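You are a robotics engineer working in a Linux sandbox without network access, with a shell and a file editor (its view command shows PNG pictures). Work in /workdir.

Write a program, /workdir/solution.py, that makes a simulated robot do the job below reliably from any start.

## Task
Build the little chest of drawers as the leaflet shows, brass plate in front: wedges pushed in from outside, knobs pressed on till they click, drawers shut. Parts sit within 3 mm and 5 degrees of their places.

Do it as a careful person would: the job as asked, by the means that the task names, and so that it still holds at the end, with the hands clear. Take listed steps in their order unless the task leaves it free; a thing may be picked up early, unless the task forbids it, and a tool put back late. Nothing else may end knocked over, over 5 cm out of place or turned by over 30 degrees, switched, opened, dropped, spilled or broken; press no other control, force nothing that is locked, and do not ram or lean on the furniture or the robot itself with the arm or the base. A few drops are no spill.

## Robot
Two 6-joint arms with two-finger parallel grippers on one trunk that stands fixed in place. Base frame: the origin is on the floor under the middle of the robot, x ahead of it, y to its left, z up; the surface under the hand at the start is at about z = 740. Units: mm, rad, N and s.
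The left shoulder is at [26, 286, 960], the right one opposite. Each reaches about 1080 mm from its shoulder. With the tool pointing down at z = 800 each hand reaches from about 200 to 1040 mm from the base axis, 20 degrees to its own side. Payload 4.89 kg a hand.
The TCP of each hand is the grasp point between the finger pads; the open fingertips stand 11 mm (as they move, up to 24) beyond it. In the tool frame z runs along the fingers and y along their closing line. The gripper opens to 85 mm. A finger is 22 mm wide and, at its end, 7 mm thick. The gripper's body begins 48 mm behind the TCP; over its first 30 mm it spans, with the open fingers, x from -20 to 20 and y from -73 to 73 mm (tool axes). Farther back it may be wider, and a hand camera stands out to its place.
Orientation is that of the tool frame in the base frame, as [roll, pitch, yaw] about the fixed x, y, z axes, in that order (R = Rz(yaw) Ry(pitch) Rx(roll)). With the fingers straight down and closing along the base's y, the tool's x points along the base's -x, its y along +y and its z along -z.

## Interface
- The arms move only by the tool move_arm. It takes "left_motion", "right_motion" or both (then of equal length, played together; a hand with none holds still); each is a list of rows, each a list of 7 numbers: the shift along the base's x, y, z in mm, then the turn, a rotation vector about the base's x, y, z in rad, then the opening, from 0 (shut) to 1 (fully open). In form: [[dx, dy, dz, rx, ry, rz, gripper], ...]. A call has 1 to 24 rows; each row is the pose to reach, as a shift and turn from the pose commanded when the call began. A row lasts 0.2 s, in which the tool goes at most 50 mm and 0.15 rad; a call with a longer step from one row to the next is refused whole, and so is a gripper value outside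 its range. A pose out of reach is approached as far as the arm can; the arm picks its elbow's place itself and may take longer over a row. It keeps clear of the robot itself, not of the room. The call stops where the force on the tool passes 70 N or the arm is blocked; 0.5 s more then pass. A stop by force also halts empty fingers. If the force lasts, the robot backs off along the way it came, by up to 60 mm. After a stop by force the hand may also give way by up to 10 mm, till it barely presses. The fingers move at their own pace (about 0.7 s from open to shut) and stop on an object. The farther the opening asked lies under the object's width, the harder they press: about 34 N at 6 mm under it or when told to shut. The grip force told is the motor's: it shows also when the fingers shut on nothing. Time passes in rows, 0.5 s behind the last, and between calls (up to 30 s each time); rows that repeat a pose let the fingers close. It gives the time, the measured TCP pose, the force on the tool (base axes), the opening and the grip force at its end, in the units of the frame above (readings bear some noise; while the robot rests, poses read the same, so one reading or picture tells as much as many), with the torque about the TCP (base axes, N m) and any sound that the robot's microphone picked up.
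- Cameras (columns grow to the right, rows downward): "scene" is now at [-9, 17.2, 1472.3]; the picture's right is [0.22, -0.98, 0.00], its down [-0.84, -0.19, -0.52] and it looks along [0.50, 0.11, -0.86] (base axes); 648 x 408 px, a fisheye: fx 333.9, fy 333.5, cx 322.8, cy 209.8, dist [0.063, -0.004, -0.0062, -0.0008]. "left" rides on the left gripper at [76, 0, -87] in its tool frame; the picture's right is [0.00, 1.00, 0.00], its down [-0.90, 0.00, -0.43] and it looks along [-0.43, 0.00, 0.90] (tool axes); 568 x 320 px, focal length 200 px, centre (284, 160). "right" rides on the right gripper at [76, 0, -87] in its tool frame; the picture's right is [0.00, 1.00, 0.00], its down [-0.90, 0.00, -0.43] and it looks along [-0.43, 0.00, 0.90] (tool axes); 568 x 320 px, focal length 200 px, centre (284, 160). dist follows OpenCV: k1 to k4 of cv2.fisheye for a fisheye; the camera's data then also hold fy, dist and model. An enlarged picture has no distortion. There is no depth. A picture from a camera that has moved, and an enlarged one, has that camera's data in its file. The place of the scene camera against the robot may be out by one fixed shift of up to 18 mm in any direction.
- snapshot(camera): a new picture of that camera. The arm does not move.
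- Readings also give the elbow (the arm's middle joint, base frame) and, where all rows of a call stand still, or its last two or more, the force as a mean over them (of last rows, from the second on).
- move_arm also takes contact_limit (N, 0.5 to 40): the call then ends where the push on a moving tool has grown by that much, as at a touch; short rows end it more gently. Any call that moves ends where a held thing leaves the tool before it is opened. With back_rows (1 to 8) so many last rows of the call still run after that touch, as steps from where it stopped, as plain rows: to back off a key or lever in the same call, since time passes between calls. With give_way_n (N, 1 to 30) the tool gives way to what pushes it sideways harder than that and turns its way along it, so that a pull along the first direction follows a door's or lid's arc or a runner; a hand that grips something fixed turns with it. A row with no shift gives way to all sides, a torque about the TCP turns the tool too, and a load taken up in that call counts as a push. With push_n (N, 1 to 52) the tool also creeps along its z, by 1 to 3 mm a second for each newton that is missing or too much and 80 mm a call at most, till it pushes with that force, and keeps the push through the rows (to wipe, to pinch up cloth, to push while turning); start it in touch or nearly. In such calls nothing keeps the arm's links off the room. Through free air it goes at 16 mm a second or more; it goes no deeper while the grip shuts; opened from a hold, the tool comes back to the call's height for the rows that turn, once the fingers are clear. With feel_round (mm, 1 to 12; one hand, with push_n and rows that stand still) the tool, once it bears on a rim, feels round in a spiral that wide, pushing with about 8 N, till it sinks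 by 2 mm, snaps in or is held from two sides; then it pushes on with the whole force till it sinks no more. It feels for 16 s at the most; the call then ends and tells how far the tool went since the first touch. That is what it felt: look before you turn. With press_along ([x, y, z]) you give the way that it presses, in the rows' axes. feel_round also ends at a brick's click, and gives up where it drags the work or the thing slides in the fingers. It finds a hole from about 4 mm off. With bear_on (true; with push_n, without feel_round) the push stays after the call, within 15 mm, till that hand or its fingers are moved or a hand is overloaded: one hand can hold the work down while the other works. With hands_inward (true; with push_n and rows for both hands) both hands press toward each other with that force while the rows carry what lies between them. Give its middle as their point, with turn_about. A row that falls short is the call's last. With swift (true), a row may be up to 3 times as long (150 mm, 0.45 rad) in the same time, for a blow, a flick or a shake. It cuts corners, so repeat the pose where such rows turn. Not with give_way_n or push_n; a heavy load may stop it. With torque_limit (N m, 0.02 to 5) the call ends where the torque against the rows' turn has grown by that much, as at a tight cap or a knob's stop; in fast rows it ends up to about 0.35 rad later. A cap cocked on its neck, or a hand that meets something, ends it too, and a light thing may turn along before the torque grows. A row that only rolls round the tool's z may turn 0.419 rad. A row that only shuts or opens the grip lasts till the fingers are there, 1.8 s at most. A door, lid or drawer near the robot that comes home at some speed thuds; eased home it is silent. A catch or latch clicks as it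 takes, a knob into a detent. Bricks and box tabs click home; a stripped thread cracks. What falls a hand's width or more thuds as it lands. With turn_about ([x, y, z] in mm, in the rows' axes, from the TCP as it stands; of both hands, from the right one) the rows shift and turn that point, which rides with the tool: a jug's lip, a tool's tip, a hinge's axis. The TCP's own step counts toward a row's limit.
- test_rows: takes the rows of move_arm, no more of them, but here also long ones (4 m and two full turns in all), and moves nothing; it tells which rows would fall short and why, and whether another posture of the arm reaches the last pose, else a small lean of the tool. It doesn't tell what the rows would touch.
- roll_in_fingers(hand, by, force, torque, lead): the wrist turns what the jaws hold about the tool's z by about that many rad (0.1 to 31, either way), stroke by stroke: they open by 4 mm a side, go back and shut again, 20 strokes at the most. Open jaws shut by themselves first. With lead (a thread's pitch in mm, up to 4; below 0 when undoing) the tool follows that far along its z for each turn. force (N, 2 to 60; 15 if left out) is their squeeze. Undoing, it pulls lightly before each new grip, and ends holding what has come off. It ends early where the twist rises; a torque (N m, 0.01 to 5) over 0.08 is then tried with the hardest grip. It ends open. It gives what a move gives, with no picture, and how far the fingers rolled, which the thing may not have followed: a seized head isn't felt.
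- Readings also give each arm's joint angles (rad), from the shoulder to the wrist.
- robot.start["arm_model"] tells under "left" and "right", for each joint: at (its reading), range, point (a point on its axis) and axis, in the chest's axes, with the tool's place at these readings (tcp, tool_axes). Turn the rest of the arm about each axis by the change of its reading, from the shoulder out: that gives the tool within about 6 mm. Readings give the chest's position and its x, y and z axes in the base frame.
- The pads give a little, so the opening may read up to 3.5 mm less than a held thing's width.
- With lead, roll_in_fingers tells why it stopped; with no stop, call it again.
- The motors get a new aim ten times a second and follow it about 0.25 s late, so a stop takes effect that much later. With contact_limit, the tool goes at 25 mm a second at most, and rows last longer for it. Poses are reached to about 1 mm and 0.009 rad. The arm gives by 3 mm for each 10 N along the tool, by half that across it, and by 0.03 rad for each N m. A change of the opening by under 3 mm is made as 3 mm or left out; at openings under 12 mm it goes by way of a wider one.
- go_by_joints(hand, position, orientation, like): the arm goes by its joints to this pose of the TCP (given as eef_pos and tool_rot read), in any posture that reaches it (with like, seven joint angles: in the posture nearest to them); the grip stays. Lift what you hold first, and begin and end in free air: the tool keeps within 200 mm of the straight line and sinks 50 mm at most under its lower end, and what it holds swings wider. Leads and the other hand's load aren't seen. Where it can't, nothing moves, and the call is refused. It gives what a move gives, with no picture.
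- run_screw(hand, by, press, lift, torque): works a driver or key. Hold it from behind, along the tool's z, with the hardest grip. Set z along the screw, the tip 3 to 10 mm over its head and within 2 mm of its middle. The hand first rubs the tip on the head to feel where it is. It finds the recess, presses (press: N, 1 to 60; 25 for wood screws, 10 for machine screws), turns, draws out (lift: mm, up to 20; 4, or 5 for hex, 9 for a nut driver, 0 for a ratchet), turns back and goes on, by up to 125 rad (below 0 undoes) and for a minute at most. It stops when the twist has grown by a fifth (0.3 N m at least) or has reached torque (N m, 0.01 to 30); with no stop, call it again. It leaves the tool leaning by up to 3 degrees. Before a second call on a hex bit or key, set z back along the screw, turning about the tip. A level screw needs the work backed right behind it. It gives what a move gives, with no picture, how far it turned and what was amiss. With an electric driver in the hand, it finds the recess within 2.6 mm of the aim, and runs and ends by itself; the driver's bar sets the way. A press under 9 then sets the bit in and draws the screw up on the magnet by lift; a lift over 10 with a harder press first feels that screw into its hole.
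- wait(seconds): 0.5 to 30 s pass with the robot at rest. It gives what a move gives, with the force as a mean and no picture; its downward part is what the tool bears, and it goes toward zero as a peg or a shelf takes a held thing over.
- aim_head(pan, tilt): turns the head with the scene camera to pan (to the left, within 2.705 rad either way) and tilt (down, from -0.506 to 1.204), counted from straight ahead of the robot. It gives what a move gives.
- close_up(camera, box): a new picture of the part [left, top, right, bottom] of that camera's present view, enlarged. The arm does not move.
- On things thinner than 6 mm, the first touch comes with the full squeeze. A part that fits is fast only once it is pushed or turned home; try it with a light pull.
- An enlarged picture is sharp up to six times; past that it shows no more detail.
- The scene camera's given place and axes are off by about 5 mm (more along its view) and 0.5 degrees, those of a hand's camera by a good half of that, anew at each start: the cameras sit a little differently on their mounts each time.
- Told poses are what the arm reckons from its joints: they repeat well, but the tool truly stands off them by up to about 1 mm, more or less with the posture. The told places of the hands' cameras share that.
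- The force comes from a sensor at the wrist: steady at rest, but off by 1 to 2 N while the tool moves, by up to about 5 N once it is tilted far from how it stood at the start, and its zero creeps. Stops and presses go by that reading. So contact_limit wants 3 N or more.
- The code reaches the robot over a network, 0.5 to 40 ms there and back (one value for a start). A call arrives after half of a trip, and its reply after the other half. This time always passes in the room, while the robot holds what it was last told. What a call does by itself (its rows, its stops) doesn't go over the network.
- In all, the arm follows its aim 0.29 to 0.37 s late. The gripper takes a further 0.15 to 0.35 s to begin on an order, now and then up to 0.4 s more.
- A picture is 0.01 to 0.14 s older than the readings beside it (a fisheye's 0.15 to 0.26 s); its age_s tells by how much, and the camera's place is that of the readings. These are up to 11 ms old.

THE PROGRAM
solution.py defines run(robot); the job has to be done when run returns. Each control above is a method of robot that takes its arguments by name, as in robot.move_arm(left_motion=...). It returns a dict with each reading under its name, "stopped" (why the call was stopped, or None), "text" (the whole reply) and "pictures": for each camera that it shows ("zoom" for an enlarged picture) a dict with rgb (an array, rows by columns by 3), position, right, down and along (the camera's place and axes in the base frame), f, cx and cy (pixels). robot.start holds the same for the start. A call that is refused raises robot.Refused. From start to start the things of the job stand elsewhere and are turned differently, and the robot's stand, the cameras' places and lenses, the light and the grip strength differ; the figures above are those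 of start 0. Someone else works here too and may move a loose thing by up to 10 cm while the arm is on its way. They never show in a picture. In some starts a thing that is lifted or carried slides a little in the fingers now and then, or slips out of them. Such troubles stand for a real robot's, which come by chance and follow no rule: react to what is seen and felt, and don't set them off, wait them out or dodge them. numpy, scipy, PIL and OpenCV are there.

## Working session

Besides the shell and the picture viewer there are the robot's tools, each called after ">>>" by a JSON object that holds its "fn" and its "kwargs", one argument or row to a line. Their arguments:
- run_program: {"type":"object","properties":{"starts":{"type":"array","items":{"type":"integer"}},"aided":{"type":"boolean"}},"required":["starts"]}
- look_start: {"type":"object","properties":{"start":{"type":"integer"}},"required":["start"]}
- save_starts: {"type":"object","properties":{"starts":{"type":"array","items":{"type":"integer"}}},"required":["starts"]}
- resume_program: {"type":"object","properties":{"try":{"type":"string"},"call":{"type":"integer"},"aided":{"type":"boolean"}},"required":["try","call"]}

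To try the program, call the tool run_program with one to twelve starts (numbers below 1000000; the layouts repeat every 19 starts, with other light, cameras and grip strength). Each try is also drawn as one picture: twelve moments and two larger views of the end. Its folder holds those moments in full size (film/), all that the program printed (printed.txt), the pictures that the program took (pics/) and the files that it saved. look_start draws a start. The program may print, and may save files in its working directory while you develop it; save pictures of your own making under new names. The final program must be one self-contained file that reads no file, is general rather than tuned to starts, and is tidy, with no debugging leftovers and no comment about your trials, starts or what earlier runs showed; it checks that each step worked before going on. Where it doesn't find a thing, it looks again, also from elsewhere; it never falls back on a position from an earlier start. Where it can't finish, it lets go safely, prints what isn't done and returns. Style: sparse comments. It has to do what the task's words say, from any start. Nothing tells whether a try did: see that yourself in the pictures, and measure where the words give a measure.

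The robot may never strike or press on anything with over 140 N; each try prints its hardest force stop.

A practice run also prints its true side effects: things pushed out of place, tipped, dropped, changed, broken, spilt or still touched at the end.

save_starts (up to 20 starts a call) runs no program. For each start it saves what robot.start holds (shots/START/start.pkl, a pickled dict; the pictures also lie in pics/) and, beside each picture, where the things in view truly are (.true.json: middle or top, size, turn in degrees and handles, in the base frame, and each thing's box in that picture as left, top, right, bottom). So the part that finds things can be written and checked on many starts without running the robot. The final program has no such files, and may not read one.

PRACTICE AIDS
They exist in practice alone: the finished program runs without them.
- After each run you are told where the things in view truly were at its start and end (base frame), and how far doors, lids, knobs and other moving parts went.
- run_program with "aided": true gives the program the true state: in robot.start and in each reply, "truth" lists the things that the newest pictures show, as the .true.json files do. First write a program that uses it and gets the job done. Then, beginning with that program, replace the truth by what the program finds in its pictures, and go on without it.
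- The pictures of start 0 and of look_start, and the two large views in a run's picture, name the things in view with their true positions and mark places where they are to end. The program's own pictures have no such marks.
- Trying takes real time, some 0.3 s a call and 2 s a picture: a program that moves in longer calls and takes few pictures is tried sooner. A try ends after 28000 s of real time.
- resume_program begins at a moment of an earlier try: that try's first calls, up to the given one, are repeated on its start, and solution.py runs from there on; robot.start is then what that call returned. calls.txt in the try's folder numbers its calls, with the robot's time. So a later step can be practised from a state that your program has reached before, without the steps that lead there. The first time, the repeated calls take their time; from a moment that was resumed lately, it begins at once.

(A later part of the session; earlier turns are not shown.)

```bash
cd /workdir && cat src/j_job.py
```

```text
# ---------------------------------------------------------------- the job

class Job(Crew):
    def __init__(self, robot):
        super().__init__(robot)
        self.steps, self.sited, self.courier, self.misses = list(PLACES), False, None, 0

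    def site_plinth(self):
        """Stands the plinth where both hands can work at its front."""
        site, in_the_way = best_site(self.scene, self.hands)
        note('site at', site[:3, 3], heading_of(site[:3, 0]))
        for thing in in_the_way:
            self.carry(thing, [shift(*(self.free_spots(thing, site)[0] - thing.middle)[:2]) @ thing.pose])
        self.carry(self.chest, [site])
        self.sited = self.chest

    def offset(self, thing, slot):
        """Shift and turn of the thing from the slot, in the chest's axes."""
        return step_between(slot, inv(self.chest.pose) @ thing.pose)

    def shortfall(self, thing, slot, way):
        """How far the thing has yet to go along the way; endless if it is not in line with the slot."""
        offset = self.offset(thing, slot)
        in_line = np.linalg.norm(np.cross(offset[:3], way)) < 3 and np.linalg.norm(offset[3:]) < rad(5)
        return -offset[:3] @ way if in_line and offset[:3] @ way < 3 else np.inf

    def fetch(self, kind, slot, way):
        """Takes up a part so that it can go into the slot; returns the hand."""
        fitting, direction = FITTINGS[kind], self.chest.pose[:3, :3] @ way
        goals = [shift(*-direction * fitting.short) @ self.chest.pose @ slot @ alike for alike in ALIKE[kind]]

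        def judge(things):
            return grasp_plan(self.scene, self.hands, things, goals, direction, fitting.lean, fitting.run - fitting.short)

        if not self.scene.all(kind):
            raise Failed(f'no {kind} is to be seen')
        # A knob that lies is the hardest to hold, so it goes first, to the lower drawers, where the fingers have most room.
        lower_knob = kind == 'knob' and slot[2, 3] < SHELF_LEVEL
        lying = [thing for thing in self.scene.all(kind) if lower_knob and thing.pose[2, 2] < 0.9]
        plan = lying and self.eased_plan(lying, judge) or self.eased_plan(self.scene.all(kind), judge)
        if plan is None:
            raise Failed(f'there is no way to take the {kind}')
        change = ALIKE[kind][plan.goal]
        self.take(plan._replace(grip=change @ plan.grip, alike=plan.alike @ inv(change)))
        return plan.hand

    def insert(self, hand, slot, way):
        """Leads the held part into the chest as far as the fingers can, and lets it go; a knob only once it has clicked."""
        thing, helper = hand.thing, self.other(hand)
        fitting, level, knob = FITTINGS[thing.kind], not way[2], thing.kind == 'knob'

        def tool(short):
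            return self.chest.pose @ shift(*(Z * fitting.play - way * short)) @ slot @ inv(hand.grip)

        away = fitting.run + (18 if level else 25)
        self.make_way(hand)
        self.travel(hand, tool(away))
        for attempt in range(4):
            passing = [tool(away), tool(fitting.short), backed(tool(fitting.short), HOVER)]
            for rank in range(0, 6, 2):
                self.watch(helper, passing, thing, rank + 3 * (attempt // 2) + self.streak)
                if self.examine(hand, slot):
                    break
            room, direction = self.room(hand), self.chest.pose[:3, :3] @ way
            short = next((short for short in np.linspace(fitting.short, fitting.short * 1.3, 4)
                          if room.body_gap(hand.hold.body, tool(short), 1) > 0), None)
            if short is None:
                self.courier = None
                raise Failed(f'the {thing.kind} has shifted too far in the fingers')
            held = level and (attempt > 0 or knob) and self.steady(helper, passing)
            if held:
                self.examine(hand, slot)  # the chest creeps as it is pressed down
            tries = np.roll(nudges(self.chest.pose, way, 1.7 if knob else 1.1), min(1 - self.misses, 0), axis=0)
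            tries = tries[:1 + 4 * min(self.misses, 2) * (held or not level)]
            hand.way_out, clicks = tool(away), self.link.clicks
            inside = max(fitting.inside, short) if level else fitting.inside
            entered = hand.feel_in(tool(fitting.run + 3), tool(inside), fitting.force, tries, 2.0 if knob else 3.5)
            note('  entered', attempt, entered, short, step_between(tool(inside), hand.pose)[:3] @ self.chest.pose[:3, :3], hand.reading('ft_force'))
            if entered and knob:
                hand.press(direction, FIRM + 3 * min(self.misses, 2), 12)
            if self.link.clicks > clicks if knob else entered and inside < 0:
                self.let_go(hand)
                return helper.withdraw()
            helper.withdraw()
            if entered and not knob:
                if held:
                    self.watch(helper, passing, thing)
                self.examine(hand, slot, [shift(*direction * (fitting.run - inside))] * level)
                corners = thing.shape.corners
                out = (place(self.chest.pose @ slot, corners) - place(thing.pose, corners)) @ direction
                note('  seen', self.offset(thing, slot) * [1, 1, 1, 57, 57, 57], out.min(), out.max(), inside)
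                if (out.mean() if level else out.max()) < inside + 4:
                    rest = max(out.mean() - short, 0) if level else out.max() + 1.5
                    hand.glide(shift(*direction * rest) @ hand.aim, pace=4, contact_limit=fitting.force)
                    return self.let_go(hand)
            hand.withdraw()
            self.misses += 1
        raise Failed(f'the {thing.kind} does not go in')

    def push_home(self, hand, thing, slot, way, force):
        """Pushes a part the rest of its way with the shut fingertips; returns the hand that did it."""
        face = place(slot, FACES[thing.kind]) + 14 * Z * (thing.kind == 'drawer' and slot[2, 3] < 1)
        out, direction = self.shortfall(thing, slot, way), self.chest.pose[:3, :3] @ way

        def tool(short, tilt, spin):
            tips = self.chest.pose @ shift(*face - short * way) @ pointing(heading_of(way), tilt)
            return tips @ shift(11, 0, -fingertip(0)) @ turn(Z, spin)

        first = self.hands[int(way[0] < 0)] if way[0] else hand
        for pusher, alone in ((first, first is not hand), (first, True), (self.other(first), True)):
            if alone:
                self.make_way(pusher)
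            room, helper = self.room(pusher, thing), self.other(pusher)
            for stance in itertools.product((10, 3, 18) if thing.kind == 'wedge' else (42, 35, 50, 28), (0, 180)):
                start, end = tool(out + 12, *stance), tool(-0.8, *stance)
                if not (room.clears(start, gripper(0, 0)) and room.clears(tool(3, *stance), gripper(0, 0))):
                    continue
                self.travel(pusher, start, 0)
                pusher.way_out = backed(shift(*-6 * direction) @ end, HOVER)
                if force and self.steady(helper, [start, end, pusher.way_out]):
                    pusher.glide(pusher.corrected(tool(3, *stance)), pace=4, contact_limit=8)
                    pusher.press(direction, force, 12)
                else:
                    pusher.glide(pusher.corrected(end), pace=4, contact_limit=8)
                note('  pushed', stance, step_between(end, pusher.pose)[:3] @ self.chest.pose[:3, :3], pusher.reading('ft_force'))
                pusher.way_out, thing.pose = backed(shift(*-6 * direction) @ pusher.aim, HOVER), self.chest.pose @ slot
                pusher.withdraw()
                helper.withdraw()
                return pusher
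        raise Failed(f'there is no room to push the {thing.kind}')

    def seat(self, hand, thing, slot, way, clicks):
        """Checks, by its click or by sight, that a part is home; one that goes in sideways is pushed till it is."""
        kind = thing.kind
        for pushes in range(4):
            if kind == 'knob' and self.link.clicks > clicks:
                return
            if pushes or kind == 'knob':
                self.watch(self.other(hand), [], thing)
            frame = shift(*(thing.pose - self.chest.pose)[:3, 3]) @ self.chest.pose
            self.measure(hand, thing, slot, 1.5 + 5 * np.abs(way), (2, 2, 2), frame)
            out = self.shortfall(thing, slot, way)
            note('  sits', self.offset(thing, slot) * [1, 1, 1, 57, 57, 57])
            pressed = pushes > 0 or kind not in ('wedge', 'knob')
            if pressed and out < (2.2 if pushes < 2 and not way[2] else 3):
                return
            if way[2] or out > FITTINGS[kind].run or pushes == 3:
                break
            firm = kind in ('wedge', 'knob') or pushes > 0 and out > 4
            hand = self.push_home(hand, thing, slot, way, firm * (FIRM + 6 * (pushes + (kind == 'knob'))))
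        raise Failed(f'the {kind} does not sit in its place')

    def lodged(self, kind, slot, way):
        """The part that is known to be in the slot, or on its way into it."""
        deep = 3 if way[2] else FITTINGS[kind].run - 2
        return next((thing for thing in self.scene.all(kind) if self.shortfall(thing, slot, way) < deep), None)

    def visit_slot(self, kind, slot, way):
        point = place(self.chest.pose @ slot, SHAPES[kind].middle)
        if way[2]:
            return self.visit(point, 25, 250, heading_of(self.chest.pose[:3, 1]) + (0, 40, -40)[self.streak % 3])
        direction = self.chest.pose[:3, :3] @ way
        heading = heading_of(direction) + (0, 25, -25)[self.streak % 3]
        return self.visit(point - 0.5 * FITTINGS[kind].run * direction, 35, 230, heading)

    def look_in_chest(self, kind, slot, way):
        """Looks for a missing part all along its way in."""
        hand, chest, scene = self.visit_slot(kind, slot, way), self.chest, self.scene
        if hand is None:
            raise Failed(f'no hand can look for the {kind} in the chest')
        view, found = hand.look(swollen(chest, 40)), []
        fit = Fit([view], chest.shape, chest.pose, leeway((14, 14, 2), (0.3, 0.3, 4)), scene.besides(chest))
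        if scene.sureness(view, chest, fit) < 0.4:
            raise Failed('the chest is not to be seen')
        chest.pose = fit.pose
        for short in range(0, FITTINGS[kind].run + 1, 10):
            thing = Thing(kind, chest.pose @ shift(*-short * way) @ slot)
            fit = Fit([view], thing.shape, thing.pose, leeway(2 + 5 * np.abs(way), (3, 3, 3), chest.pose), scene.besides())
            found.append((scene.sureness(view, thing, fit) * (fit.count > 25), fit.pose))
        sureness, pose = max(found, key=lambda one: one[0])
        note('  in chest', kind, np.array([one[0] for one in found]))
        if sureness > 0.5:
            scene.things.append(Thing(kind, pose))
        show('in chest', view, scene.besides())

    def mount(self, kind, slot, way):
        thing, clicks = self.lodged(kind, slot, way), self.link.clicks
        if thing and not self.courier:
            hand = self.visit_slot(kind, slot, way)
            if hand is None:
                raise Failed(f'no hand can get a view of the {kind}')
            self.watch(self.other(hand), [], thing)
        else:
            hand = self.courier = self.courier or self.fetch(kind, slot, way)
            thing = hand.thing
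            self.insert(hand, slot, way)
            self.courier = None
        try:
            self.seat(hand, thing, slot, way, clicks)
        except TROUBLES:
            self.forget(thing)
            raise
        self.scene.build_in(thing, slot)

    def back_out(self, hand):
        if hand.thing:
            self.link.call('wait', seconds=1.0)
        if hand.thing and not hand.holds():
            self.scene.wanted[hand.thing.kind] += 1
            hand.thing, self.lost_at = None, place(hand.pose @ hand.grip, hand.thing.shape.middle)
        if self.courier is hand and not hand.thing:
            self.courier = None
        hand.withdraw()

    def put_back(self, hand):
        if hand.thing:
            hand.mishaps[hand.thing.kind] += 1
            self.set_down(hand, hand.source)

    def take_stock(self):
        """Finds out where everything is, at the start and after a setback."""
        for hand in self.hands:
            self.back_out(hand)
        found = self.overview()
        if self.scene.all('plinth'):
            for hand in self.hands:
                if hand.lens is None:
                    self.calibrate(hand)
        if self.sited:
            for thing in found:
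                if thing.kind != 'leaflet' and not thing.sure:
                    self.confirm(thing)
            if self.scene.all('plinth') and self.scene.missing(self.steps[0][0]) > 0:
                self.look_in_chest(*self.steps[0])
        self.hunt()
        if self.streak % 3 == 0:
            self.courier = None
        for hand in self.hands:
            if hand is not self.courier:
                self.put_back(hand)
        for hand in self.hands:
            if hand.lens is None:
                self.calibrate(hand)
        bare = len(self.steps) == len(PLACES)
        if bare and self.sited is not self.chest and not self.courier and not self.lodged(*self.steps[0]):
            self.site_plinth()

    def finish(self):
        """Leaves the hands empty and clear of everything."""
        for action, hand in itertools.product((self.back_out, self.put_back, self.lay_down, self.park), self.hands):
            with contextlib.suppress(*TROUBLES):
                action(hand)

    def lay_down(self, hand):
        if hand.thing:
            lowest = place(hand.pose @ hand.grip, hand.thing.shape.corners)[:, 2].min()
            hand.glide(raised(hand.aim, TABLE - lowest), pace=5, contact_limit=6)
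            self.let_go(hand)

    def build(self):
        setbacks = 0
        while self.steps and self.streak < 8 and setbacks < 25:
            try:
                if self.streak or not self.sited:
                    self.take_stock()
                checkpoint(self)
                self.mount(*self.steps[0])
                self.steps, self.streak, self.misses = self.steps[1:], 0, 0
            except TROUBLES as trouble:
                print('Setback:', trouble)
                trace(self, trouble)
                self.streak, setbacks = self.streak + 1, setbacks + 1
        self.finish()
        print('Not done: ' + ', '.join(kind for kind, _, _ in self.steps) if self.steps else 'The chest is built.')


def run(robot):
    Job(robot).build()
```

```bash
cd /workdir && cat src/i_crew.py
```

```text
# ---------------------------------------------------------------- the crew

TROUBLES = Failed, ValueError, cv2.error


def swollen(thing, margin):
    """Corners of the thing's box, grown sideways."""
    corners = place(thing.pose, thing.shape.corners)
    return (corners[:, None] + box(both(margin), both(margin), (0,))).reshape(-1, 3)


def nudges(frame, way, size=1.1):
    """Small shifts across a way that is given in the frame's axes, the first of them none."""
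    steps = np.array([(0, 0), (0, 1), (0, -1), (1, 0), (-1, 0), (1, 1), (-1, -1), (1, -1), (-1, 1)])
    return [shift(*step) for step in size * steps @ frame[:3, :3].T[np.abs(way) < 0.5]]


class Crew:
    """Both hands and the head: getting about, looking and handling."""

    def __init__(self, robot):
        self.link = Link(robot)
        self.head = Head(self.link)
        self.hands = [Hand(self.link, name) for name in ('left', 'right')]
        self.scene = Scene()
        self.lost_at, self.streak, self.slid = None, 0, set()

    @property
    def chest(self):
        if not self.scene.all('plinth'):
            raise Failed('the plinth is not to be seen')
        return self.scene.all('plinth')[0]

    def other(self, hand):
        return self.hands[hand is self.hands[0]]

    def forget(self, thing):
        self.scene.things.remove(thing)
        self.lost_at = thing.middle
        return Failed(f'the {thing.kind} is not where it was')

    # ---- getting about

    def room(self, hand, *without):
        return Room(hand, self.scene.table, self.scene.besides(*without), self.other(hand).balls())

    def room_beside(self, hand, passing):
        """The room that is left for the hand while the other one passes through the poses."""
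        other = self.other(hand)
        busy = np.vstack([Posture(other.shoulder, pose).balls(other.width + 10) for pose in passing + [other.pose]])
        held = [(other.thing.shape, other.pose @ other.grip)] if other.thing else []
        return Room(hand, self.scene.table, self.scene.besides() + held, busy)

    def travel(self, hand, pose, opening=None):
        """Takes the hand to the pose; the fingers close before they set out, or open once they are there."""
        if opening is not None and opening < hand.opening:
            hand.set_fingers(opening)
        hand.follow(self.room(hand).path(hand.aim, pose, hand.body, hand.load) + [pose])
        if opening is not None and opening > hand.opening:
            hand.set_fingers(opening)

    def park(self, hand):
        if gap_between(hand.pose, hand.berth)[0] > 10:
            self.travel(hand, hand.berth)

    def make_way(self, hand):
        try:
            self.park(self.other(hand))
        except Failed:
            self.park(hand)
            self.park(self.other(hand))

    def park_both(self):
        self.make_way(self.hands[0])
        self.park(self.hands[0])

    # ---- looking

    def overview(self):
        """Brings what is known up to date from the head's camera; returns the things found anew."""
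        self.park_both()
        head, scene, known = self.head, self.scene, list(self.scene.things)
        view = head.look()
        if scene.table is None:
            rough = Scene(Table(view))
            rough.find_leaflet(view)
            for pose in rough.search(view, 'plinth', rise=15):
                fit = Fit([view], SHAPES['plinth'], pose, leeway((30, 30, 30), (0, 0, 2)), search=False)
                head.rise = TABLE + 18 - fit.pose[2, 3]
            scene.table = Table(head.amend(head.error))
        scene.review(view)
        scene.discover(view)
        for thing in scene.things:
            if thing not in known:
                thing.pixel = view.project(thing.middle)
        for thing in known:
            if thing not in scene.things:
                head.anchors.pop(thing, None)
                self.lost_at = thing.middle
        show('overview', view, scene.besides())
        note('missing', {k: scene.missing(k) for k in scene.wanted if scene.missing(k)}, 'gone', [t.kind for t in known if t not in scene.things])
        head.learn(scene.things)
        return [thing for thing in scene.things if thing not in known]

    def viewpoint(self, hand, point, heading, tilt, distance):
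        """A free tool pose near the one wished for from which the camera sees the point."""
        room = self.room(hand)
        for farther, lean, aside in itertools.product((0, 50), (tilt, tilt - 15, tilt + 15), (0, 20, -20, 45, -45)):
            tool = pointing(heading + aside, lean)
            sight = place(tool @ turn(Y, -17), Z)
            tool = shift(*(point - (distance + farther) * sight - place(tool, hand.mount[:3, 3]))) @ tool
            if room.gap(tool, hand.body) > 15 and Posture(hand.shoulder, tool).strain() < 2:
                return tool
        return None

    def visit(self, point, tilt, distance, heading=None):
        """Takes an empty hand to look at the point; returns that hand, or None."""
        for hand in sorted(self.hands, key=lambda hand: np.linalg.norm(point - hand.shoulder)):
            if not hand.thing:
                self.make_way(hand)
                towards = heading_of(point - hand.shoulder) if heading is None else heading
                tool = self.viewpoint(hand, point, towards, tilt, distance)
                if tool is not None:
                    with contextlib.suppress(Failed):
                        self.travel(hand, tool)
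                        return hand
        return None

    def confirm(self, thing):
        """Keeps a thing that the head has found only if a hand sees it too."""
        hand = self.visit(thing.middle, 5, 240 + thing.shape.radius)
        if hand is None:
            self.scene.things.remove(thing)
        else:
            with contextlib.suppress(Failed):
                self.inspect(hand, thing)

    def hunt(self):
        """Looks with the hands' cameras for what is missing, first round where something was lost."""
        scene, spots = self.scene, box(np.arange(300, 1000, 170), np.arange(-510, 600, 170), (TABLE,))
        hints = [self.lost_at, *(block.middle for block in scene.all('knob block') if scene.missing('knob')), (600, 0)]
        centre = next(np.r_[hint[:2], TABLE] for hint in hints if hint is not None)
        spots = sorted(spots[scene.table.margin(spots) > -30], key=lambda spot: np.linalg.norm(spot - centre))
        first = [(centre, heading + 25 * self.streak) for heading in (-25, -115, 65)]
        for spot, heading in first + [(spot, None) for spot in spots]:
            if not any(scene.missing(kind) > 0 for kind in COLOUR if kind != 'leaflet'):
                return
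            hand = self.visit(spot, 5, 300, heading)
            if hand:
                view = hand.look(spot + box(both(115), both(115), (0,)))
                scene.discover(view, close=True)
                show('hunt', view, scene.besides())

    def calibrate(self, hand):
        """Finds how the hand's camera sits on its mount, from several views of the plinth."""
        self.make_way(hand)
        chest, sightings = self.chest, []
        for aside, tilt, distance in ((0, 5, 290), (-95, 15, 230), (0, 30, 220), (95, 15, 230)):
            tool = self.viewpoint(hand, chest.middle, heading_of(chest.middle - hand.shoulder) + aside, tilt, distance)
            if tool is None:
                continue
            self.travel(hand, tool)
            slack = 10 if self.head.anchors else 28
            view = hand.look(swollen(chest, slack + 5))
            fit = Fit([view], chest.shape, chest.pose, leeway((slack, slack, 10), (1, 1, 3)), self.scene.besides(chest))
            show('calibrate', view, [(chest.shape, fit.pose)])
            if self.scene.sureness(view, chest, fit) < 0.5:
                raise self.forget(chest)
            if not chest.sure:
                chest.pose, chest.sure = shift(*(fit.pose - chest.pose)[:2, 3]) @ chest.pose, True
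                self.head.learn(self.scene.things)
            sightings.append((view, fit))
        if len(sightings) < 2:
            raise Failed(f'the {hand.name} hand cannot get a view of the plinth')
        lens, pose, discord = calibrated(sightings, [2.5, 2.5, 5, 0.005, 0.005, 0.005], TABLE + 18)
        note('lens', hand.name, len(sightings), step_between(LEVEL, lens) * [1, 1, 1, 57, 57, 57], pose[:3, 3], discord)
        if discord > 8:
            raise self.forget(chest)
        hand.lens, chest.pose = lens, pose
        self.head.learn(self.scene.things)
        self.scene.table = Table(self.head.view)

    def inspect(self, hand, thing):
        """Takes the poses of the thing and its neighbours from the hand's camera."""
        slack = 7 if self.head.anchors or thing.sure else 26
        view = hand.look(swollen(thing, slack + 23))
        spread = leeway((slack, slack, 1.5), (0.3, 0.3, 0 if thing.spins else 8))
        fits = [Fit([view], thing.shape, pose, spread, self.scene.besides(thing)) for pose in thing.rockings()]
        merits = [self.scene.sureness(view, thing, fit) * (1 - 0.1 * k) for k, fit in enumerate(fits)]
        fit = fits[np.argmax(merits)]
        note('  inspect', thing.kind, np.array(merits), fit.count, step_between(thing.pose, fit.pose) * [1, 1, 1, 57, 57, 57])
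        if max(merits) < 0.4:
            trouble = self.forget(thing)
            self.scene.mirages += [] if thing.sure else [thing]
            if thing.shape.radius < 30:
                self.scene.discover(view, close=True)
            show('lost ' + thing.kind, view, self.scene.besides() + [(thing.shape, thing.pose)])
            raise trouble
        self.scene.move(thing, fit.pose)
        thing.sure = True
        self.head.learn(self.scene.things)
        self.scene.touch_up(view, thing)
        show('inspect ' + thing.kind, view, self.scene.besides())

    def watch(self, hand, passing, thing, rank=0):
        """Takes the hand to where its camera best adds to what the other one sees of a part."""
        worker, room, chest = self.other(hand), self.room_beside(hand, passing), self.chest
        shape, pose = thing.shape, worker.pose @ worker.grip if worker.thing else thing.pose
        point, options = place(pose, shape.middle) - 0.3 * shape.radius * Z, []
        own = edge_slopes(worker.imagined(worker.pose), shape, pose, self.scene.besides(thing))
        leans = (10, 10), (30, 5), (45, 0)
        for heading, (tilt, above), distance in itertools.product(range(0, 360, 20), leans, (230, 310)):
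            tool = pointing(heading, tilt)
            sight = place(tool @ turn(Y, -25 - above), Z)
            tool = shift(*(point - distance * sight - place(tool, hand.mount[:3, 3]))) @ tool
            strain = Posture(hand.shoulder, tool).strain()
            if strain < 2.5 and room.gap(tool, gripper(SPAN, SPAN)) > 18:
                view = hand.imagined(tool, SPAN)
                view.blockers.append((worker.body, worker.pose, 0.0))
                part = edge_slopes(view, shape, pose, self.scene.besides(thing))
                base = edge_slopes(view, SHAPES['plinth'], chest.pose, self.scene.besides(chest, thing) + [(shape, pose)])
                if len(part) >= 35:
                    doubt = np.log([doubt_left(np.vstack([own, part])), doubt_left(base)]) @ (0.5, 0.25)
                    options.append((doubt + 0.15 * strain, tool))
        note('  watch', len(options), np.array(sorted(option[0] for option in options)[:3]))
        tools = [tool for _, tool in sorted(options, key=lambda option: option[0])[:7]]
        for tool in np.roll(tools, -rank, axis=0):
            with contextlib.suppress(Failed):
                return self.travel(hand, tool, SPAN)
        self.park(hand)

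    def measure(self, hand, thing, slot, shifts, turns, frame, slips=((), ())):
        """Takes the poses of a part and of the chest from the hands' pictures; tells whether the other hand saw the part.

        Either of the two may have made one of its slips."""
        chest, views = self.chest, {}
        near, around = place(chest.pose @ slot, thing.shape.corners), place(chest.pose, chest.shape.points)
        points = np.vstack([place(thing.pose, thing.shape.corners), near, around[cdist(around, near).min(1) < 45]])
        for k, eye in enumerate((hand, self.other(hand))):
            view = eye.imagined(eye.pose)
            in_sight = view.shows(points).mean() > 0.6 and np.linalg.norm(view.eye - thing.middle) < 400
            if k == 0 or in_sight and eye.way_out is None:
                views[k] = eye.look(points)
                views[k].blockers.append((self.other(eye).body, self.other(eye).pose, 0.0))
        pair, rest, fits = (thing, chest), self.scene.besides(thing, chest), {}
        guesses, lever = [thing.pose, chest.pose], (thing.pose - frame)[:3, 3]
        wide = leeway(np.maximum(shifts, 3), np.maximum(turns, 1), frame, lever), leeway((14, 14, 3), (0.5, 0.5, 4))
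        for i in (1, 0):
            found = self.scene.pinpoint(views, pair[i], rest + [(pair[1 - i].shape, pair[1 - i].pose)], slips[i], wide[i])
            if not found:
                for k in views: show(f'lost {pair[i].kind} {k}', views[k], [(one.shape, one.pose) for one in pair])
                raise Failed(f'the {pair[i].kind} is not to be seen')
            for k, fit in found.items():
                fits[k, i], pair[i].pose = fit, fit.pose
        spreads = [leeway(shifts, turns, frame, lever), leeway((14, 14, 1), (0.2, 0.2, 4))]
        poses = reconciled(views, fits, guesses, spreads)
        for k, i in fits:
            others = rest + [(pair[1 - i].shape, poses[k, 1 - i])]
            fits[k, i] = Fit([views[k]], pair[i].shape, poses[k, i], CLOSE, others, search=False)
        poses = reconciled(views, fits, guesses, spreads)
        thing.pose, chest.pose, chest.pixel, chest.sure = poses[0, 0], poses[0, 1], None, True
        note('  measure', (step_between(guesses[0], thing.pose) * [1, 1, 1, 57, 57, 57]).round(1), step_between(guesses[1], chest.pose)[:3].round(1), step_between(poses[0, 0], poses[1, 0])[:3].round(1))
        for k in views: show(f'{thing.kind} {k}', views[k], [(pair[i].shape, poses[k, i]) for i in (0, 1)])
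        return (1, 0) in fits

    def examine(self, hand, slot, shoves=()):
        """Measures how the fingers hold their part, which takes the other hand's view; tells whether that showed it."""
        self.link.rest()
        thing, pinch, slack = hand.thing, hand.pose @ shift(z=16), 9 + 4 * min(self.streak, 2)
        slips = [shift(z=-12)] + [pinch @ turn(Y, angle) @ inv(pinch) for angle in (*both(14), *both(28))]
        for starts in ((slips, shoves), ((), ()), ((), ())):
            before = thing.pose = hand.pose @ hand.grip
            seen = self.measure(hand, thing, slot, (slack, 1, slack), (0.8, 8, 0.8), pinch, starts)
            if not seen:
                thing.pose = before
            hand.grip = inv(hand.pose) @ thing.pose
            if np.all(np.array(gap_between(before, thing.pose)) < 4):
                break
        return seen

    # ---- handling

    def grasp(self, plan):
        hand, thing, hold = plan.hand, plan.thing, plan.hold
        note('take', thing.kind, hand.name, plan.cost, thing.pose[:3, 3])
        self.make_way(hand)
        hand.mishaps[thing.kind] += 1
        self.travel(hand, backed(thing.pose @ plan.alike @ plan.grip, HOVER), hold.opening)
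        hand.mishaps[thing.kind] -= 1
        self.inspect(hand, thing)
        tool = thing.pose @ plan.alike @ plan.grip
        if self.room(hand).body_gap(hold.body, tool) < 0.3:
            raise Failed(f'the fingers have no room at the {thing.kind}')
        hand.hold, hand.way_out, thing.pixel = hold, backed(tool, HOVER), None
        hand.settle(backed(tool, 22), 0.6)
        hand.glide(hand.corrected(tool), pace=5, contact_limit=6)
        note('  at grasp', step_between(tool, hand.pose)[:3], hand.reading('ft_force'))
        if gap_between(hand.pose, tool)[0] > 2.5:
            hand.mishaps[thing.kind] += 1
            raise self.forget(thing)
        # Shutting on nothing would drive the fingertips into the table.
        hand.set_fingers(max(hold.width - 7, 0))
        note('  width', hand.width, hand.reading('ft_force'))
        if not hand.holds() or not -4.5 < hand.width - hold.width < 3.5:
            hand.set_fingers(hold.opening)
            hand.mishaps[thing.kind] += 1
            raise self.forget(thing)
        hand.grip = shift(*place(inv(hand.pose), tool[:3, 3]) * (1, 0, 1)) @ inv(plan.grip)
        hand.thing, hand.source, hand.way_out, hand.opening = thing, thing.pose @ plan.alike, None, 0
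        self.scene.remove(thing)

    def take(self, plan):
        self.grasp(plan)
        plan.hand.glide(raised(plan.hand.aim, 30), pace=10)

    def let_go(self, hand):
        thing, thing.pose = hand.thing, hand.pose @ hand.grip
        hand.thing, hand.way_out = None, backed(hand.aim, HOVER)
        self.scene.add(thing)
        hand.set_fingers(hand.hold.opening)
        hand.withdraw()

    def set_down(self, hand, pose):
        thing, tool = hand.thing, pose @ inv(hand.grip)
        self.make_way(hand)
        self.travel(hand, raised(tool, 25))
        hand.way_out = hand.aim
        in_seat = any(gap_between(seat, pose)[0] < 10 for seat in self.scene.seats(thing.kind))
        hand.feel_in(raised(tool, 25), raised(tool, -2), 6, nudges(pose, Z) if in_seat else [LEVEL], 6.5)
        note('  down', (hand.pose @ hand.grip)[2, 3] - pose[2, 3], hand.reading('ft_force'))
        self.let_go(hand)
        thing.pose = pose
        self.inspect(hand, thing)

    def bring(self, plan, pose):
        """Carries a thing to the pose; the rack or the block is slid there, once at most, with what stands in it."""
        hand, thing = plan.hand, plan.thing
        if thing.kind not in SEATS:
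            self.take(plan)
            return self.set_down(hand, pose)
        riders = {part: inv(thing.pose) @ part.pose for part in self.scene.riders(thing)}
        self.grasp(plan)
        self.slid.add(thing.kind)
        try:
            hand.follow(straight(hand.aim, pose @ inv(hand.grip), 4, 2), contact_limit=15)
            note('  dragged', step_between(pose, hand.pose @ hand.grip) * [1, 1, 1, 57, 57, 57], hand.reading('ft_force'))
        finally:
            self.let_go(hand)
            for part, seat in riders.items():
                part.pose, part.pixel = thing.pose @ seat, None
        self.inspect(hand, thing)

    def carry(self, thing, poses):
        plan = grasp_plan(self.scene, self.hands, [thing], poses)
        if plan is None:
            raise Failed(f'there is no way to move the {thing.kind}')
        self.bring(plan, poses[plan.goal])

    def free_spots(self, thing, site):
        """A few spots on the table with room round them, clear of the chest's site and within reach of both hands."""
        spots = box(np.arange(330, 800, 15), np.arange(-400, 400, 15), (TABLE,))
        spots = spots[self.scene.table.margin(spots) > thing.shape.radius + 20]
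        taken = self.scene.besides(thing) + [(SHAPES['cover'], site @ shift(y=y)) for y in (0, -110)]
        points = np.vstack([place(pose, shape.cloud[::8]) for shape, pose in taken] + [self.scene.clutter(self.head.view)])
        room = cdist(spots[:, :2], points[:, :2]).min(1) - thing.shape.radius
        reach = np.max([np.linalg.norm((spots - hand.shoulder)[:, :2], axis=1) for hand in self.hands], axis=0)
        cost = 4 * np.exp(-room / 30) + np.exp((reach - 860) / 50) + 0.002 * np.linalg.norm(spots - thing.middle, axis=1)
        chosen = []
        for i in np.argsort(cost):
            if room[i] > 8 and len(chosen) < 2 and all(np.linalg.norm(spots[i] - spot) > 90 for spot in chosen):
                chosen.append(spots[i])
        if not chosen:
            raise Failed(f'there is no room for the {thing.kind}')
        return chosen

    def laid_out(self, thing, rest, level=TABLE):
        """Poses of the thing, turned so, at free spots and with all headings."""
        return [shift(*spot[:2]) @ turn(Z, heading) @ resting(thing.shape, rest, level)
                for spot in self.free_spots(thing, self.chest.pose) for heading in range(0, 360, 30)]

    def other_poses(self, thing):
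        """Lists of poses to which the thing might be brought, the easiest list first."""
        middle = shift(*thing.middle[:2])
        if thing.kind not in SEATS:
            return [self.laid_out(thing, rest) for rest in [thing.pose] + RESTS.get(thing.kind, [])[:3]]
        room = Room(None, None, self.scene.besides(thing, *self.scene.riders(thing)))
        steps = [np.zeros(3)] + [place(turn(Z, heading), 34 * X) for heading in range(0, 360, 45)]
        poses = [shift(*step) @ middle @ turn(Z, angle) @ inv(middle) @ thing.pose
                 for step in steps for angle in (0, -12, 12, -22, 22)]
        poses = [pose for pose in poses[1:] if self.scene.table.margin(place(pose, thing.shape.corners)).min() > 5
                 and all(room.body_gap(thing.shape, raised(one, 6), 6) > 4 for one in straight(thing.pose, pose, 12))]
        return [poses] if poses and thing.kind not in self.slid else []

    def rearrange(self, mover, cost_of, limit):
        """Brings the mover to where the cost is lowest, if that and the move stay under the limit; tells whether it did."""
        home = mover.pose
        if grasp_plan(self.scene, self.hands, [mover], [home]) is None:
            return False
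        for poses in self.other_poses(mover):
            costs = []
            for pose in poses:
                self.scene.move(mover, pose)
                costs.append(cost_of())
            self.scene.move(mover, home)
            plan = grasp_plan(self.scene, self.hands, [mover], poses, goal_costs=costs)
            note('  rearrange', mover.kind, limit, min(costs), plan and plan.cost)
            if plan and plan.cost < limit:
                self.bring(plan, poses[plan.goal])
                return True
            if plan:
                break
        return False

    def ease(self, thing, judge, limit):
        """Moves the thing, the rack that it stands in, or the block that crowds it, for a plan cheaper than the limit."""
        def cost_of_plan():
            plan = judge([thing])
            return plan.cost if plan else np.inf

        def crowding():
            return 8 * np.exp(block.shape.depth(place(inv(block.pose) @ thing.pose, thing.shape.cloud)).max() / 15)

        if thing.spins and thing.pose[2, 2] < 0:
            # No grip turns a knob from its head onto its side, so it is set down at a slant and tips over.
            self.carry(thing, self.laid_out(thing, turn(X, 115), TABLE + 5))
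            return True
        for holder in self.scene.things:
            if thing in self.scene.riders(holder):
                return self.rearrange(holder, cost_of_plan, limit)
        for block in self.scene.all('knob block'):
            if crowding() > 4 and self.rearrange(block, crowding, limit):
                return True
        return self.rearrange(thing, cost_of_plan, limit)

    def eased_plan(self, things, judge):
        """The judge's plan for one of the things, after up to two moves that make it easier."""
        for moves in range(3):
            plan = judge(things)
            limit = plan.cost - 1 if plan else np.inf
            if limit < 4.5 or moves == 2 or not any(self.ease(thing, judge, limit) for thing in things):
                return plan

    def steady(self, hand, passing):
        """Holds the chest down by its handle, clear of the other hand's poses; tells whether there was room for that."""
        top, room, options = self.chest.pose @ shift(z=HEIGHT + 34), self.room_beside(hand, passing), []
        for heading, tilt, spin in itertools.product(range(0, 360, 30), (0, 20, 35, 48), range(0, 360, 90)):
            tool = pointing(heading, tilt) @ turn(Z, spin)
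            tips = place(tool, box(both(11), both(7), (fingertip(0),)))
            tool = shift(*top[:3, 3] - tips[tips[:, 2] < tips[:, 2].min() + 0.1].mean(0)) @ tool
            posture = Posture(hand.shoulder, tool)
            if posture.possible:
                crowding = 8 * np.exp(-ball_gap(posture.balls(0), room.other_arm) / 25)
                options.append((posture.strain() + (tilt / 30) ** 2 + crowding, tool))
        options.sort(key=lambda option: option[0])
        free = (tool for _, tool in options if room.gap(raised(tool, 8), gripper(0, 0)) > 6)
        for tool in itertools.islice(free, 6):
            try:
                self.travel(hand, raised(tool, 18), 0)
            except Failed:
                continue
            hand.way_out = raised(tool, 30)
            hand.glide(raised(tool, -8), pace=4, contact_limit=6)
            if hand.pose[2, 3] < tool[2, 3] - 6:
                raise Failed('the fingers did not meet the handle')
            hand.follow([hand.aim] * 12, push_n=32, press_along=[0.0, 0.0, -1.0], bear_on=True)
            note('  steady', step_between(tool, hand.pose)[:3], hand.reading('ft_force'), Posture(hand.shoulder, tool).tilt)
            return True
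        note('  NO STEADY')
        return False
```

```bash
cd /workdir && cat src/a_base.py src/b_shapes.py src/c_parts.py
```

```text
"""Builds the little chest of drawers: plinth, sides, partition, back, cover, wedges, shelves, drawers, knobs."""
import collections
import contextlib
import copy
import functools
import itertools

import cv2
import numpy as np
from scipy import fft
from scipy.optimize import least_squares
from scipy.spatial import ConvexHull
from scipy.spatial.distance import cdist
from scipy.spatial.transform import Rotation

X, Y, Z = np.eye(3)
TABLE = 740.0
rad = np.radians


class Failed(Exception):
    """A step that did not work."""


# ---------------------------------------------------------------- poses (4 x 4, mm)

def shift(x=0.0, y=0.0, z=0.0):
    pose = np.eye(4)
    pose[:3, 3] = x, y, z
    return pose


def turn(axis, degrees):
    pose = np.eye(4)
    pose[:3, :3] = Rotation.from_rotvec(np.asarray(axis, float) * rad(degrees)).as_matrix()
    return pose


def inv(pose):
    back = np.eye(4)
    back[:3, :3] = pose[:3, :3].T
    back[:3, 3] = -pose[:3, :3].T @ pose[:3, 3]
    return back


def place(pose, points):
    return np.asarray(points, float) @ pose[:3, :3].T + pose[:3, 3]


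def moved(pose, step):
    """The pose after a shift and a turn about its own origin, both in base axes."""
    new = pose.copy()
    new[:3, :3] = Rotation.from_rotvec(step[3:]).as_matrix() @ pose[:3, :3]
    new[:3, 3] += step[:3]
    return new


def step_between(a, b):
    return np.r_[b[:3, 3] - a[:3, 3], Rotation.from_matrix(b[:3, :3] @ a[:3, :3].T).as_rotvec()]


def gap_between(a, b):
    """Distance in mm and angle in degrees."""
    step = step_between(a, b)
    return np.linalg.norm(step[:3]), np.degrees(np.linalg.norm(step[3:]))


def raised(pose, height):
    return shift(z=height) @ pose


def heading_of(vector):
    return np.degrees(np.arctan2(vector[1], vector[0]))


def wrapped(degrees, period=360.0):
    return (degrees + period / 2) % period - period / 2


def unit(vectors):
    return vectors / np.maximum(np.linalg.norm(vectors, axis=-1, keepdims=True), 1e-9)


def pointing(heading=0.0, tilt=0.0):
    """Tool turn: fingers down, leaning by tilt towards the heading, the camera behind them."""
    return turn(Z, heading) @ turn(Y, 180 - tilt)


# ---------------------------------------------------------------- shapes

def box(x, y, z):
    return np.array(list(itertools.product(x, y, z)), float)


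def both(half):
    return -half, half


def hull(*corners):
    return np.vstack(corners)


def ring(radius, z, count=16):
    angles = np.arange(count) * 2 * np.pi / count
    return np.c_[radius * np.cos(angles), radius * np.sin(angles), np.full(count, z)]


def cut(size, *holes):
    """A box less some boxes, as a list of boxes."""
    pieces = [np.array(size, float)]
    for hole in np.array(holes, float):
        kept = []
        for piece in pieces:
            if (hole[:, 0] >= piece[:, 1]).any() or (hole[:, 1] <= piece[:, 0]).any():
                kept.append(piece)
                continue
            for axis, end in itertools.product((2, 1, 0), (0, 1)):
                if piece[axis, 0] < hole[axis, end] < piece[axis, 1]:
                    slab = piece.copy()
                    slab[axis, 1 - end] = piece[axis, end] = hole[axis, end]
                    kept.append(slab)
        pieces = kept
    return [box(*piece) for piece in pieces]


class Body:
    """A union of convex solids."""

    def __init__(self, solids):
        self._measure(solids)
        planes = [np.unique(ConvexHull(solid).equations.round(6), axis=0) for solid in solids]
        most = max(map(len, planes))
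        self.planes = np.array([p[np.arange(most) % len(p)] for p in planes])
        self.pieces = [(own, solid.min(0)[:, None], solid.max(0)[:, None]) for own, solid in zip(planes, solids)]

    def _measure(self, solids):
        self.solids = solids
        self.corners = np.vstack(solids)
        self.middle = (self.corners.min(0) + self.corners.max(0)) / 2
        self.radius = np.linalg.norm(self.corners - self.middle, axis=1).max()

    def depth(self, points):
        """How far inside the points lie; below zero they are at least that far outside."""
        return -(self.planes[..., :3] @ points.T + self.planes[..., 3:]).max(1).min(0)

    def gap_to(self, points, enough):
        """How near the points (one a column) come, told up to the gap that is enough."""
        for planes, low, high in self.pieces:
            near = points[:, ((points > low - enough) & (points < high + enough)).all(0)]
            if near.size:
                enough = min(enough, (planes[:, :3] @ near + planes[:, 3:]).max(0).min())
            if enough < 0:
                break
        return enough

    def hides(self, points, eye, margin=-0.005):
        """Which of the points the body, grown by the margin, hides from the eye."""
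        hidden = np.linalg.norm(np.cross(unit(points - eye), self.middle - eye), axis=1) < self.radius + 2 * abs(margin)
        start = self.planes[..., :3] @ points[hidden].T + self.planes[..., 3:] - margin
        rate = self.planes[..., :3] @ (eye - points[hidden]).T
        rate[np.abs(rate) < 1e-9] = 1e-9
        crossing = -start / rate
        enter = np.where(rate < 0, crossing, 0).max(1)
        leave = np.where(rate > 0, crossing, 1).min(1)
        hidden[hidden] = (np.maximum(enter, 0) < np.minimum(leave, 1)).any(0)
        return hidden


class Shape(Body):
    """A body with points sampled along its edges and over its faces."""

    def __init__(self, solids, spacing=2.0):
        super().__init__(solids)
        hulls = [ConvexHull(solid) for solid in solids]
        self._sample_edges(hulls, spacing)
        self._sample_faces(hulls, 2.5 * spacing)
        self.cloud = np.vstack([self.points[::2], self.skin])

    def _sample_edges(self, hulls, spacing):
        found = []
        for h in hulls:
            for face, others in enumerate(h.neighbors):
                for other in others[others > face]:
                    n1, n2 = h.equations[[face, other], :3]
                    if n1 @ n2 < 0.9999:
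                        a, b = h.points[np.intersect1d(h.simplices[face], h.simplices[other])]
                        count = max(1, round(1.4 * (np.linalg.norm(b - a) / spacing) ** 0.8))
                        found += [(a + (b - a) * (i + 0.5) / count, unit(b - a), n1, n2) for i in range(count)]
        points, along, n1, n2 = np.array(found).transpose(1, 0, 2)
        angles = (np.arange(24) + 0.5) * np.pi / 12
        around = np.cos(angles)[:, None, None] * n1 + np.sin(angles)[:, None, None] * np.cross(along, n1)
        filled = np.mean([self.depth(points + 0.05 * side + 0.01 * along) > -1e-4 for side in around], axis=0)
        keep = np.flatnonzero((np.abs(filled - 0.5) > 0.02) & (filled < 0.98))
        keep = keep[np.unique(points[keep].round(1), axis=0, return_index=True)[1]]
        self.points, self.along, self.n1, self.n2 = points[keep], along[keep], n1[keep], n2[keep]
        self.soft = np.abs(filled[keep] - 0.5) < 0.1

    def _sample_faces(self, hulls, spacing):
        triangles = np.vstack([h.points[h.simplices] for h in hulls])
        normals = np.vstack([h.equations[:, :3] for h in hulls])
        areas = np.linalg.norm(np.cross(*(triangles[:, 1:] - triangles[:, :1]).transpose(1, 0, 2)), axis=1) / 2
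        random = np.random.default_rng(0)
        chosen = random.choice(len(areas), int(areas.sum() / spacing ** 2) + 20, p=areas / areas.sum())
        points = np.einsum('nk,nkd->nd', random.dirichlet(np.ones(3), len(chosen)), triangles[chosen])
        self.skin = points[self.depth(points + 0.1 * normals[chosen]) < 0]


class Group(Body):
    """Several shapes at fixed poses to each other."""

    def __init__(self, members):
        self._measure([place(pose, solid) for shape, pose in members for solid in shape.solids])
        self.members = [(shape, inv(pose)) for shape, pose in members]
        for name in ('points', 'skin', 'cloud'):
            setattr(self, name, np.vstack([place(pose, getattr(shape, name)) for shape, pose in members]))
        for name in ('along', 'n1', 'n2'):
            setattr(self, name, np.vstack([getattr(shape, name) @ pose[:3, :3].T for shape, pose in members]))
        self.soft = np.concatenate([shape.soft for shape, _ in members])
        self.cloud = self.cloud[np.unique(self.cloud // 3, axis=0, return_index=True)[1]]

    def hides(self, points, eye, margin=-0.005):
        hidden = np.zeros(len(points), bool)
        for shape, back in self.members:
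            hidden[~hidden] = shape.hides(place(back, points[~hidden]), place(back, eye), margin)
        return hidden

# ---------------------------------------------------------------- the parts
# Axes as in the finished chest: x to the right, y to the back, z up, from the middle of the plinth's top.

HEIGHT = 82.0
SHOULDER = 1.0
SHELF_LEVEL = 37.45
SHELF_GROOVE = (both(50), (SHELF_LEVEL, SHELF_LEVEL + 8.7))
BACK_GROOVE = (35.0, 41.7)
KNOB_HOLE = shift(0, -40, 18.3) @ turn(X, 90)


def tenon(half):
    return hull(box(both(6), both(half), (-11.8, SHOULDER)), box(both(4.8), both(half - 1.2), (-13,)))


def side_solids(inward):
    groove = sorted((2.5 * inward, 7 * inward))
    return (cut((both(6), both(46), (SHOULDER, HEIGHT)), (groove, *SHELF_GROOVE), (groove, BACK_GROOVE, (-1, 90)))
            + cut((both(6), both(18), (HEIGHT, 112)), (both(7), both(4.3), (94.1, 103.1)))
            + [hull(box(both(6), both(18), (112,)), box(both(4), both(16), (115,))), tenon(25)])


SOLIDS = {
    'plinth': cut((both(92), both(56), (-18, 0)),
                  ((-70.3, -57.7), both(25.3), (-15, 1)), ((57.7, 70.3), both(25.3), (-15, 1)),
                  (both(6.3), (-26.3, 14.3), (-15, 1)), (both(62), BACK_GROOVE, (-4, 1))),
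    'left side': side_solids(1),
    'right side': side_solids(-1),
    'partition': cut((both(6), both(40), (SHOULDER, HEIGHT)),
                     ((2.5, 7), *SHELF_GROOVE), ((-7, -2.5), *SHELF_GROOVE)) + [tenon(20)],
    'back': [hull(box(both(61), both(3), (-2.8, 81)), box(both(59.8), both(1.8), (-4,)))],
    'cover': cut((both(96), both(56), (0, 12)),
                 ((-70.4, -57.6), both(18.4), (-1, 13)), ((57.6, 70.4), both(18.4), (-1, 13)))
    + [hull(box(both(26), both(8), (12, 29.4)), box(both(20), both(8), (34,)))],
    'wedge': [box((-21.9, -8.1), both(6.9), (0, 13.9)),
              hull(box((-8.1,), both(4), (0, 8.55)), box((17.6,), both(4), (0, 6.75)), box((22,), both(2.6), (1.1, 5.5)))],
    'shelf': [hull(box(both(29.15), both(38.7), (0, 8)), box(both(27.9), both(40), (1.25, 6.75)))],
    'drawer': cut((both(25.45), (-40, 38), (0, 35.9)), (both(21.5), (-28, 35.2), (4.2, 40)))
    + [hull(box(both(25.45), (38,), (0, 35.9)), box(both(24.4), (40,), (1, 34.9))),
       place(KNOB_HOLE, hull(ring(3.3, -1), ring(3.3, 0.1)))],
    'knob': [hull(ring(2, -8), ring(3, -6), ring(3, 0)), hull(ring(5.5, 0), ring(4.5, 5.5)),
             hull(ring(4.5, 5.5), ring(7.5, 8.6), ring(7.5, 16.5), ring(5, 18))],
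    'rack': cut((both(85), (-50, 100), (-22, 0)),
                ((-66.7, -53.3), both(25.7), (-14, 1)), ((53.3, 66.7), both(25.7), (-14, 1)),
                (both(6.7), both(20.7), (-14, 1)), (both(62.5), (78.3, 85.7), (-16, 1))),
    'knob block': [box(both(34), both(34), (-18, 0))],
    'leaflet': [hull(box(both(210), (0, 3), (0,)), box(both(210), (139, 142), (265,))), box(both(210), (1, 193), (0, 2))],
}
SPACING = {'wedge': 0.8, 'knob': 0.7, 'drawer': 1.5, 'leaflet': 6.0}
SHAPES = {kind: Shape(solids, SPACING.get(kind, 2.0)) for kind, solids in SOLIDS.items()}
SHAPES['knob'].soft |= SHAPES['knob'].points[:, 2] < 16  # its lower ridges show only as outline

# Where each part belongs, in the order of the leaflet, and the way along which it goes in.
PLACES = [
    ('left side', shift(-64), -Z), ('right side', shift(64), -Z), ('partition', shift(y=-6), -Z),
    ('back', shift(y=38.35), -Z), ('cover', shift(z=HEIGHT), -Z),
    ('wedge', shift(-62.2, 0, HEIGHT + 12), X), ('wedge', shift(62.2, 0, HEIGHT + 12) @ turn(Z, 180), -X),
    *(('shelf', shift(x, -6, SHELF_LEVEL), Y) for x in both(32)),
    *(('drawer', shift(x, -5, z), Y) for z in (SHELF_LEVEL + 8, 0) for x in both(32)),
    *(('knob', shift(x, -5, z) @ KNOB_HOLE, Y) for z in (0, SHELF_LEVEL + 8) for x in both(32)),
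]
IN_RACK = {'left side': shift(-60), 'right side': shift(60), 'partition': shift(), 'back': shift(0, 82, -12)}
IN_BLOCK = [shift(x, y) for x in both(19) for y in both(19)]
SEATS = {'rack': list(IN_RACK.items()), 'knob block': [('knob', seat) for seat in IN_BLOCK]}
PERIOD = {'cover': 180, 'shelf': 180, 'knob block': 90}
COLOUR = {'plinth': 'dark', 'cover': 'dark', 'knob': 'dark', 'left side': 'red', 'right side': 'red', 'partition': 'red',
          'shelf': 'red', 'back': 'pale', 'wedge': 'pale', 'drawer': 'pale', 'rack': 'blond', 'knob block': 'blond',
          'leaflet': 'white'}

# The turns in which a part may lie on the table, the usual one first.
LEVEL, ON_FACES = np.eye(4), [turn(Y, 90), turn(Y, -90)]
RESTS = {
    'left side': ON_FACES, 'right side': ON_FACES, 'partition': ON_FACES[:1], 'back': [turn(X, 90)],
    'wedge': [LEVEL, turn(X, 90), turn(X, -90), turn(X, 180), turn(Y, -90)],
    'drawer': [LEVEL, *ON_FACES, turn(X, 90), turn(X, -90), turn(X, 180)],
    'knob': [turn(X, 90), turn(X, 77), turn(X, 180)],
}


def resting(shape, rest, level=TABLE):
    """The shape turned so, lying at that level with its middle over the origin."""
    middle = place(rest, shape.middle)
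    return shift(-middle[0], -middle[1], level - place(rest, shape.corners)[:, 2].min()) @ rest
```

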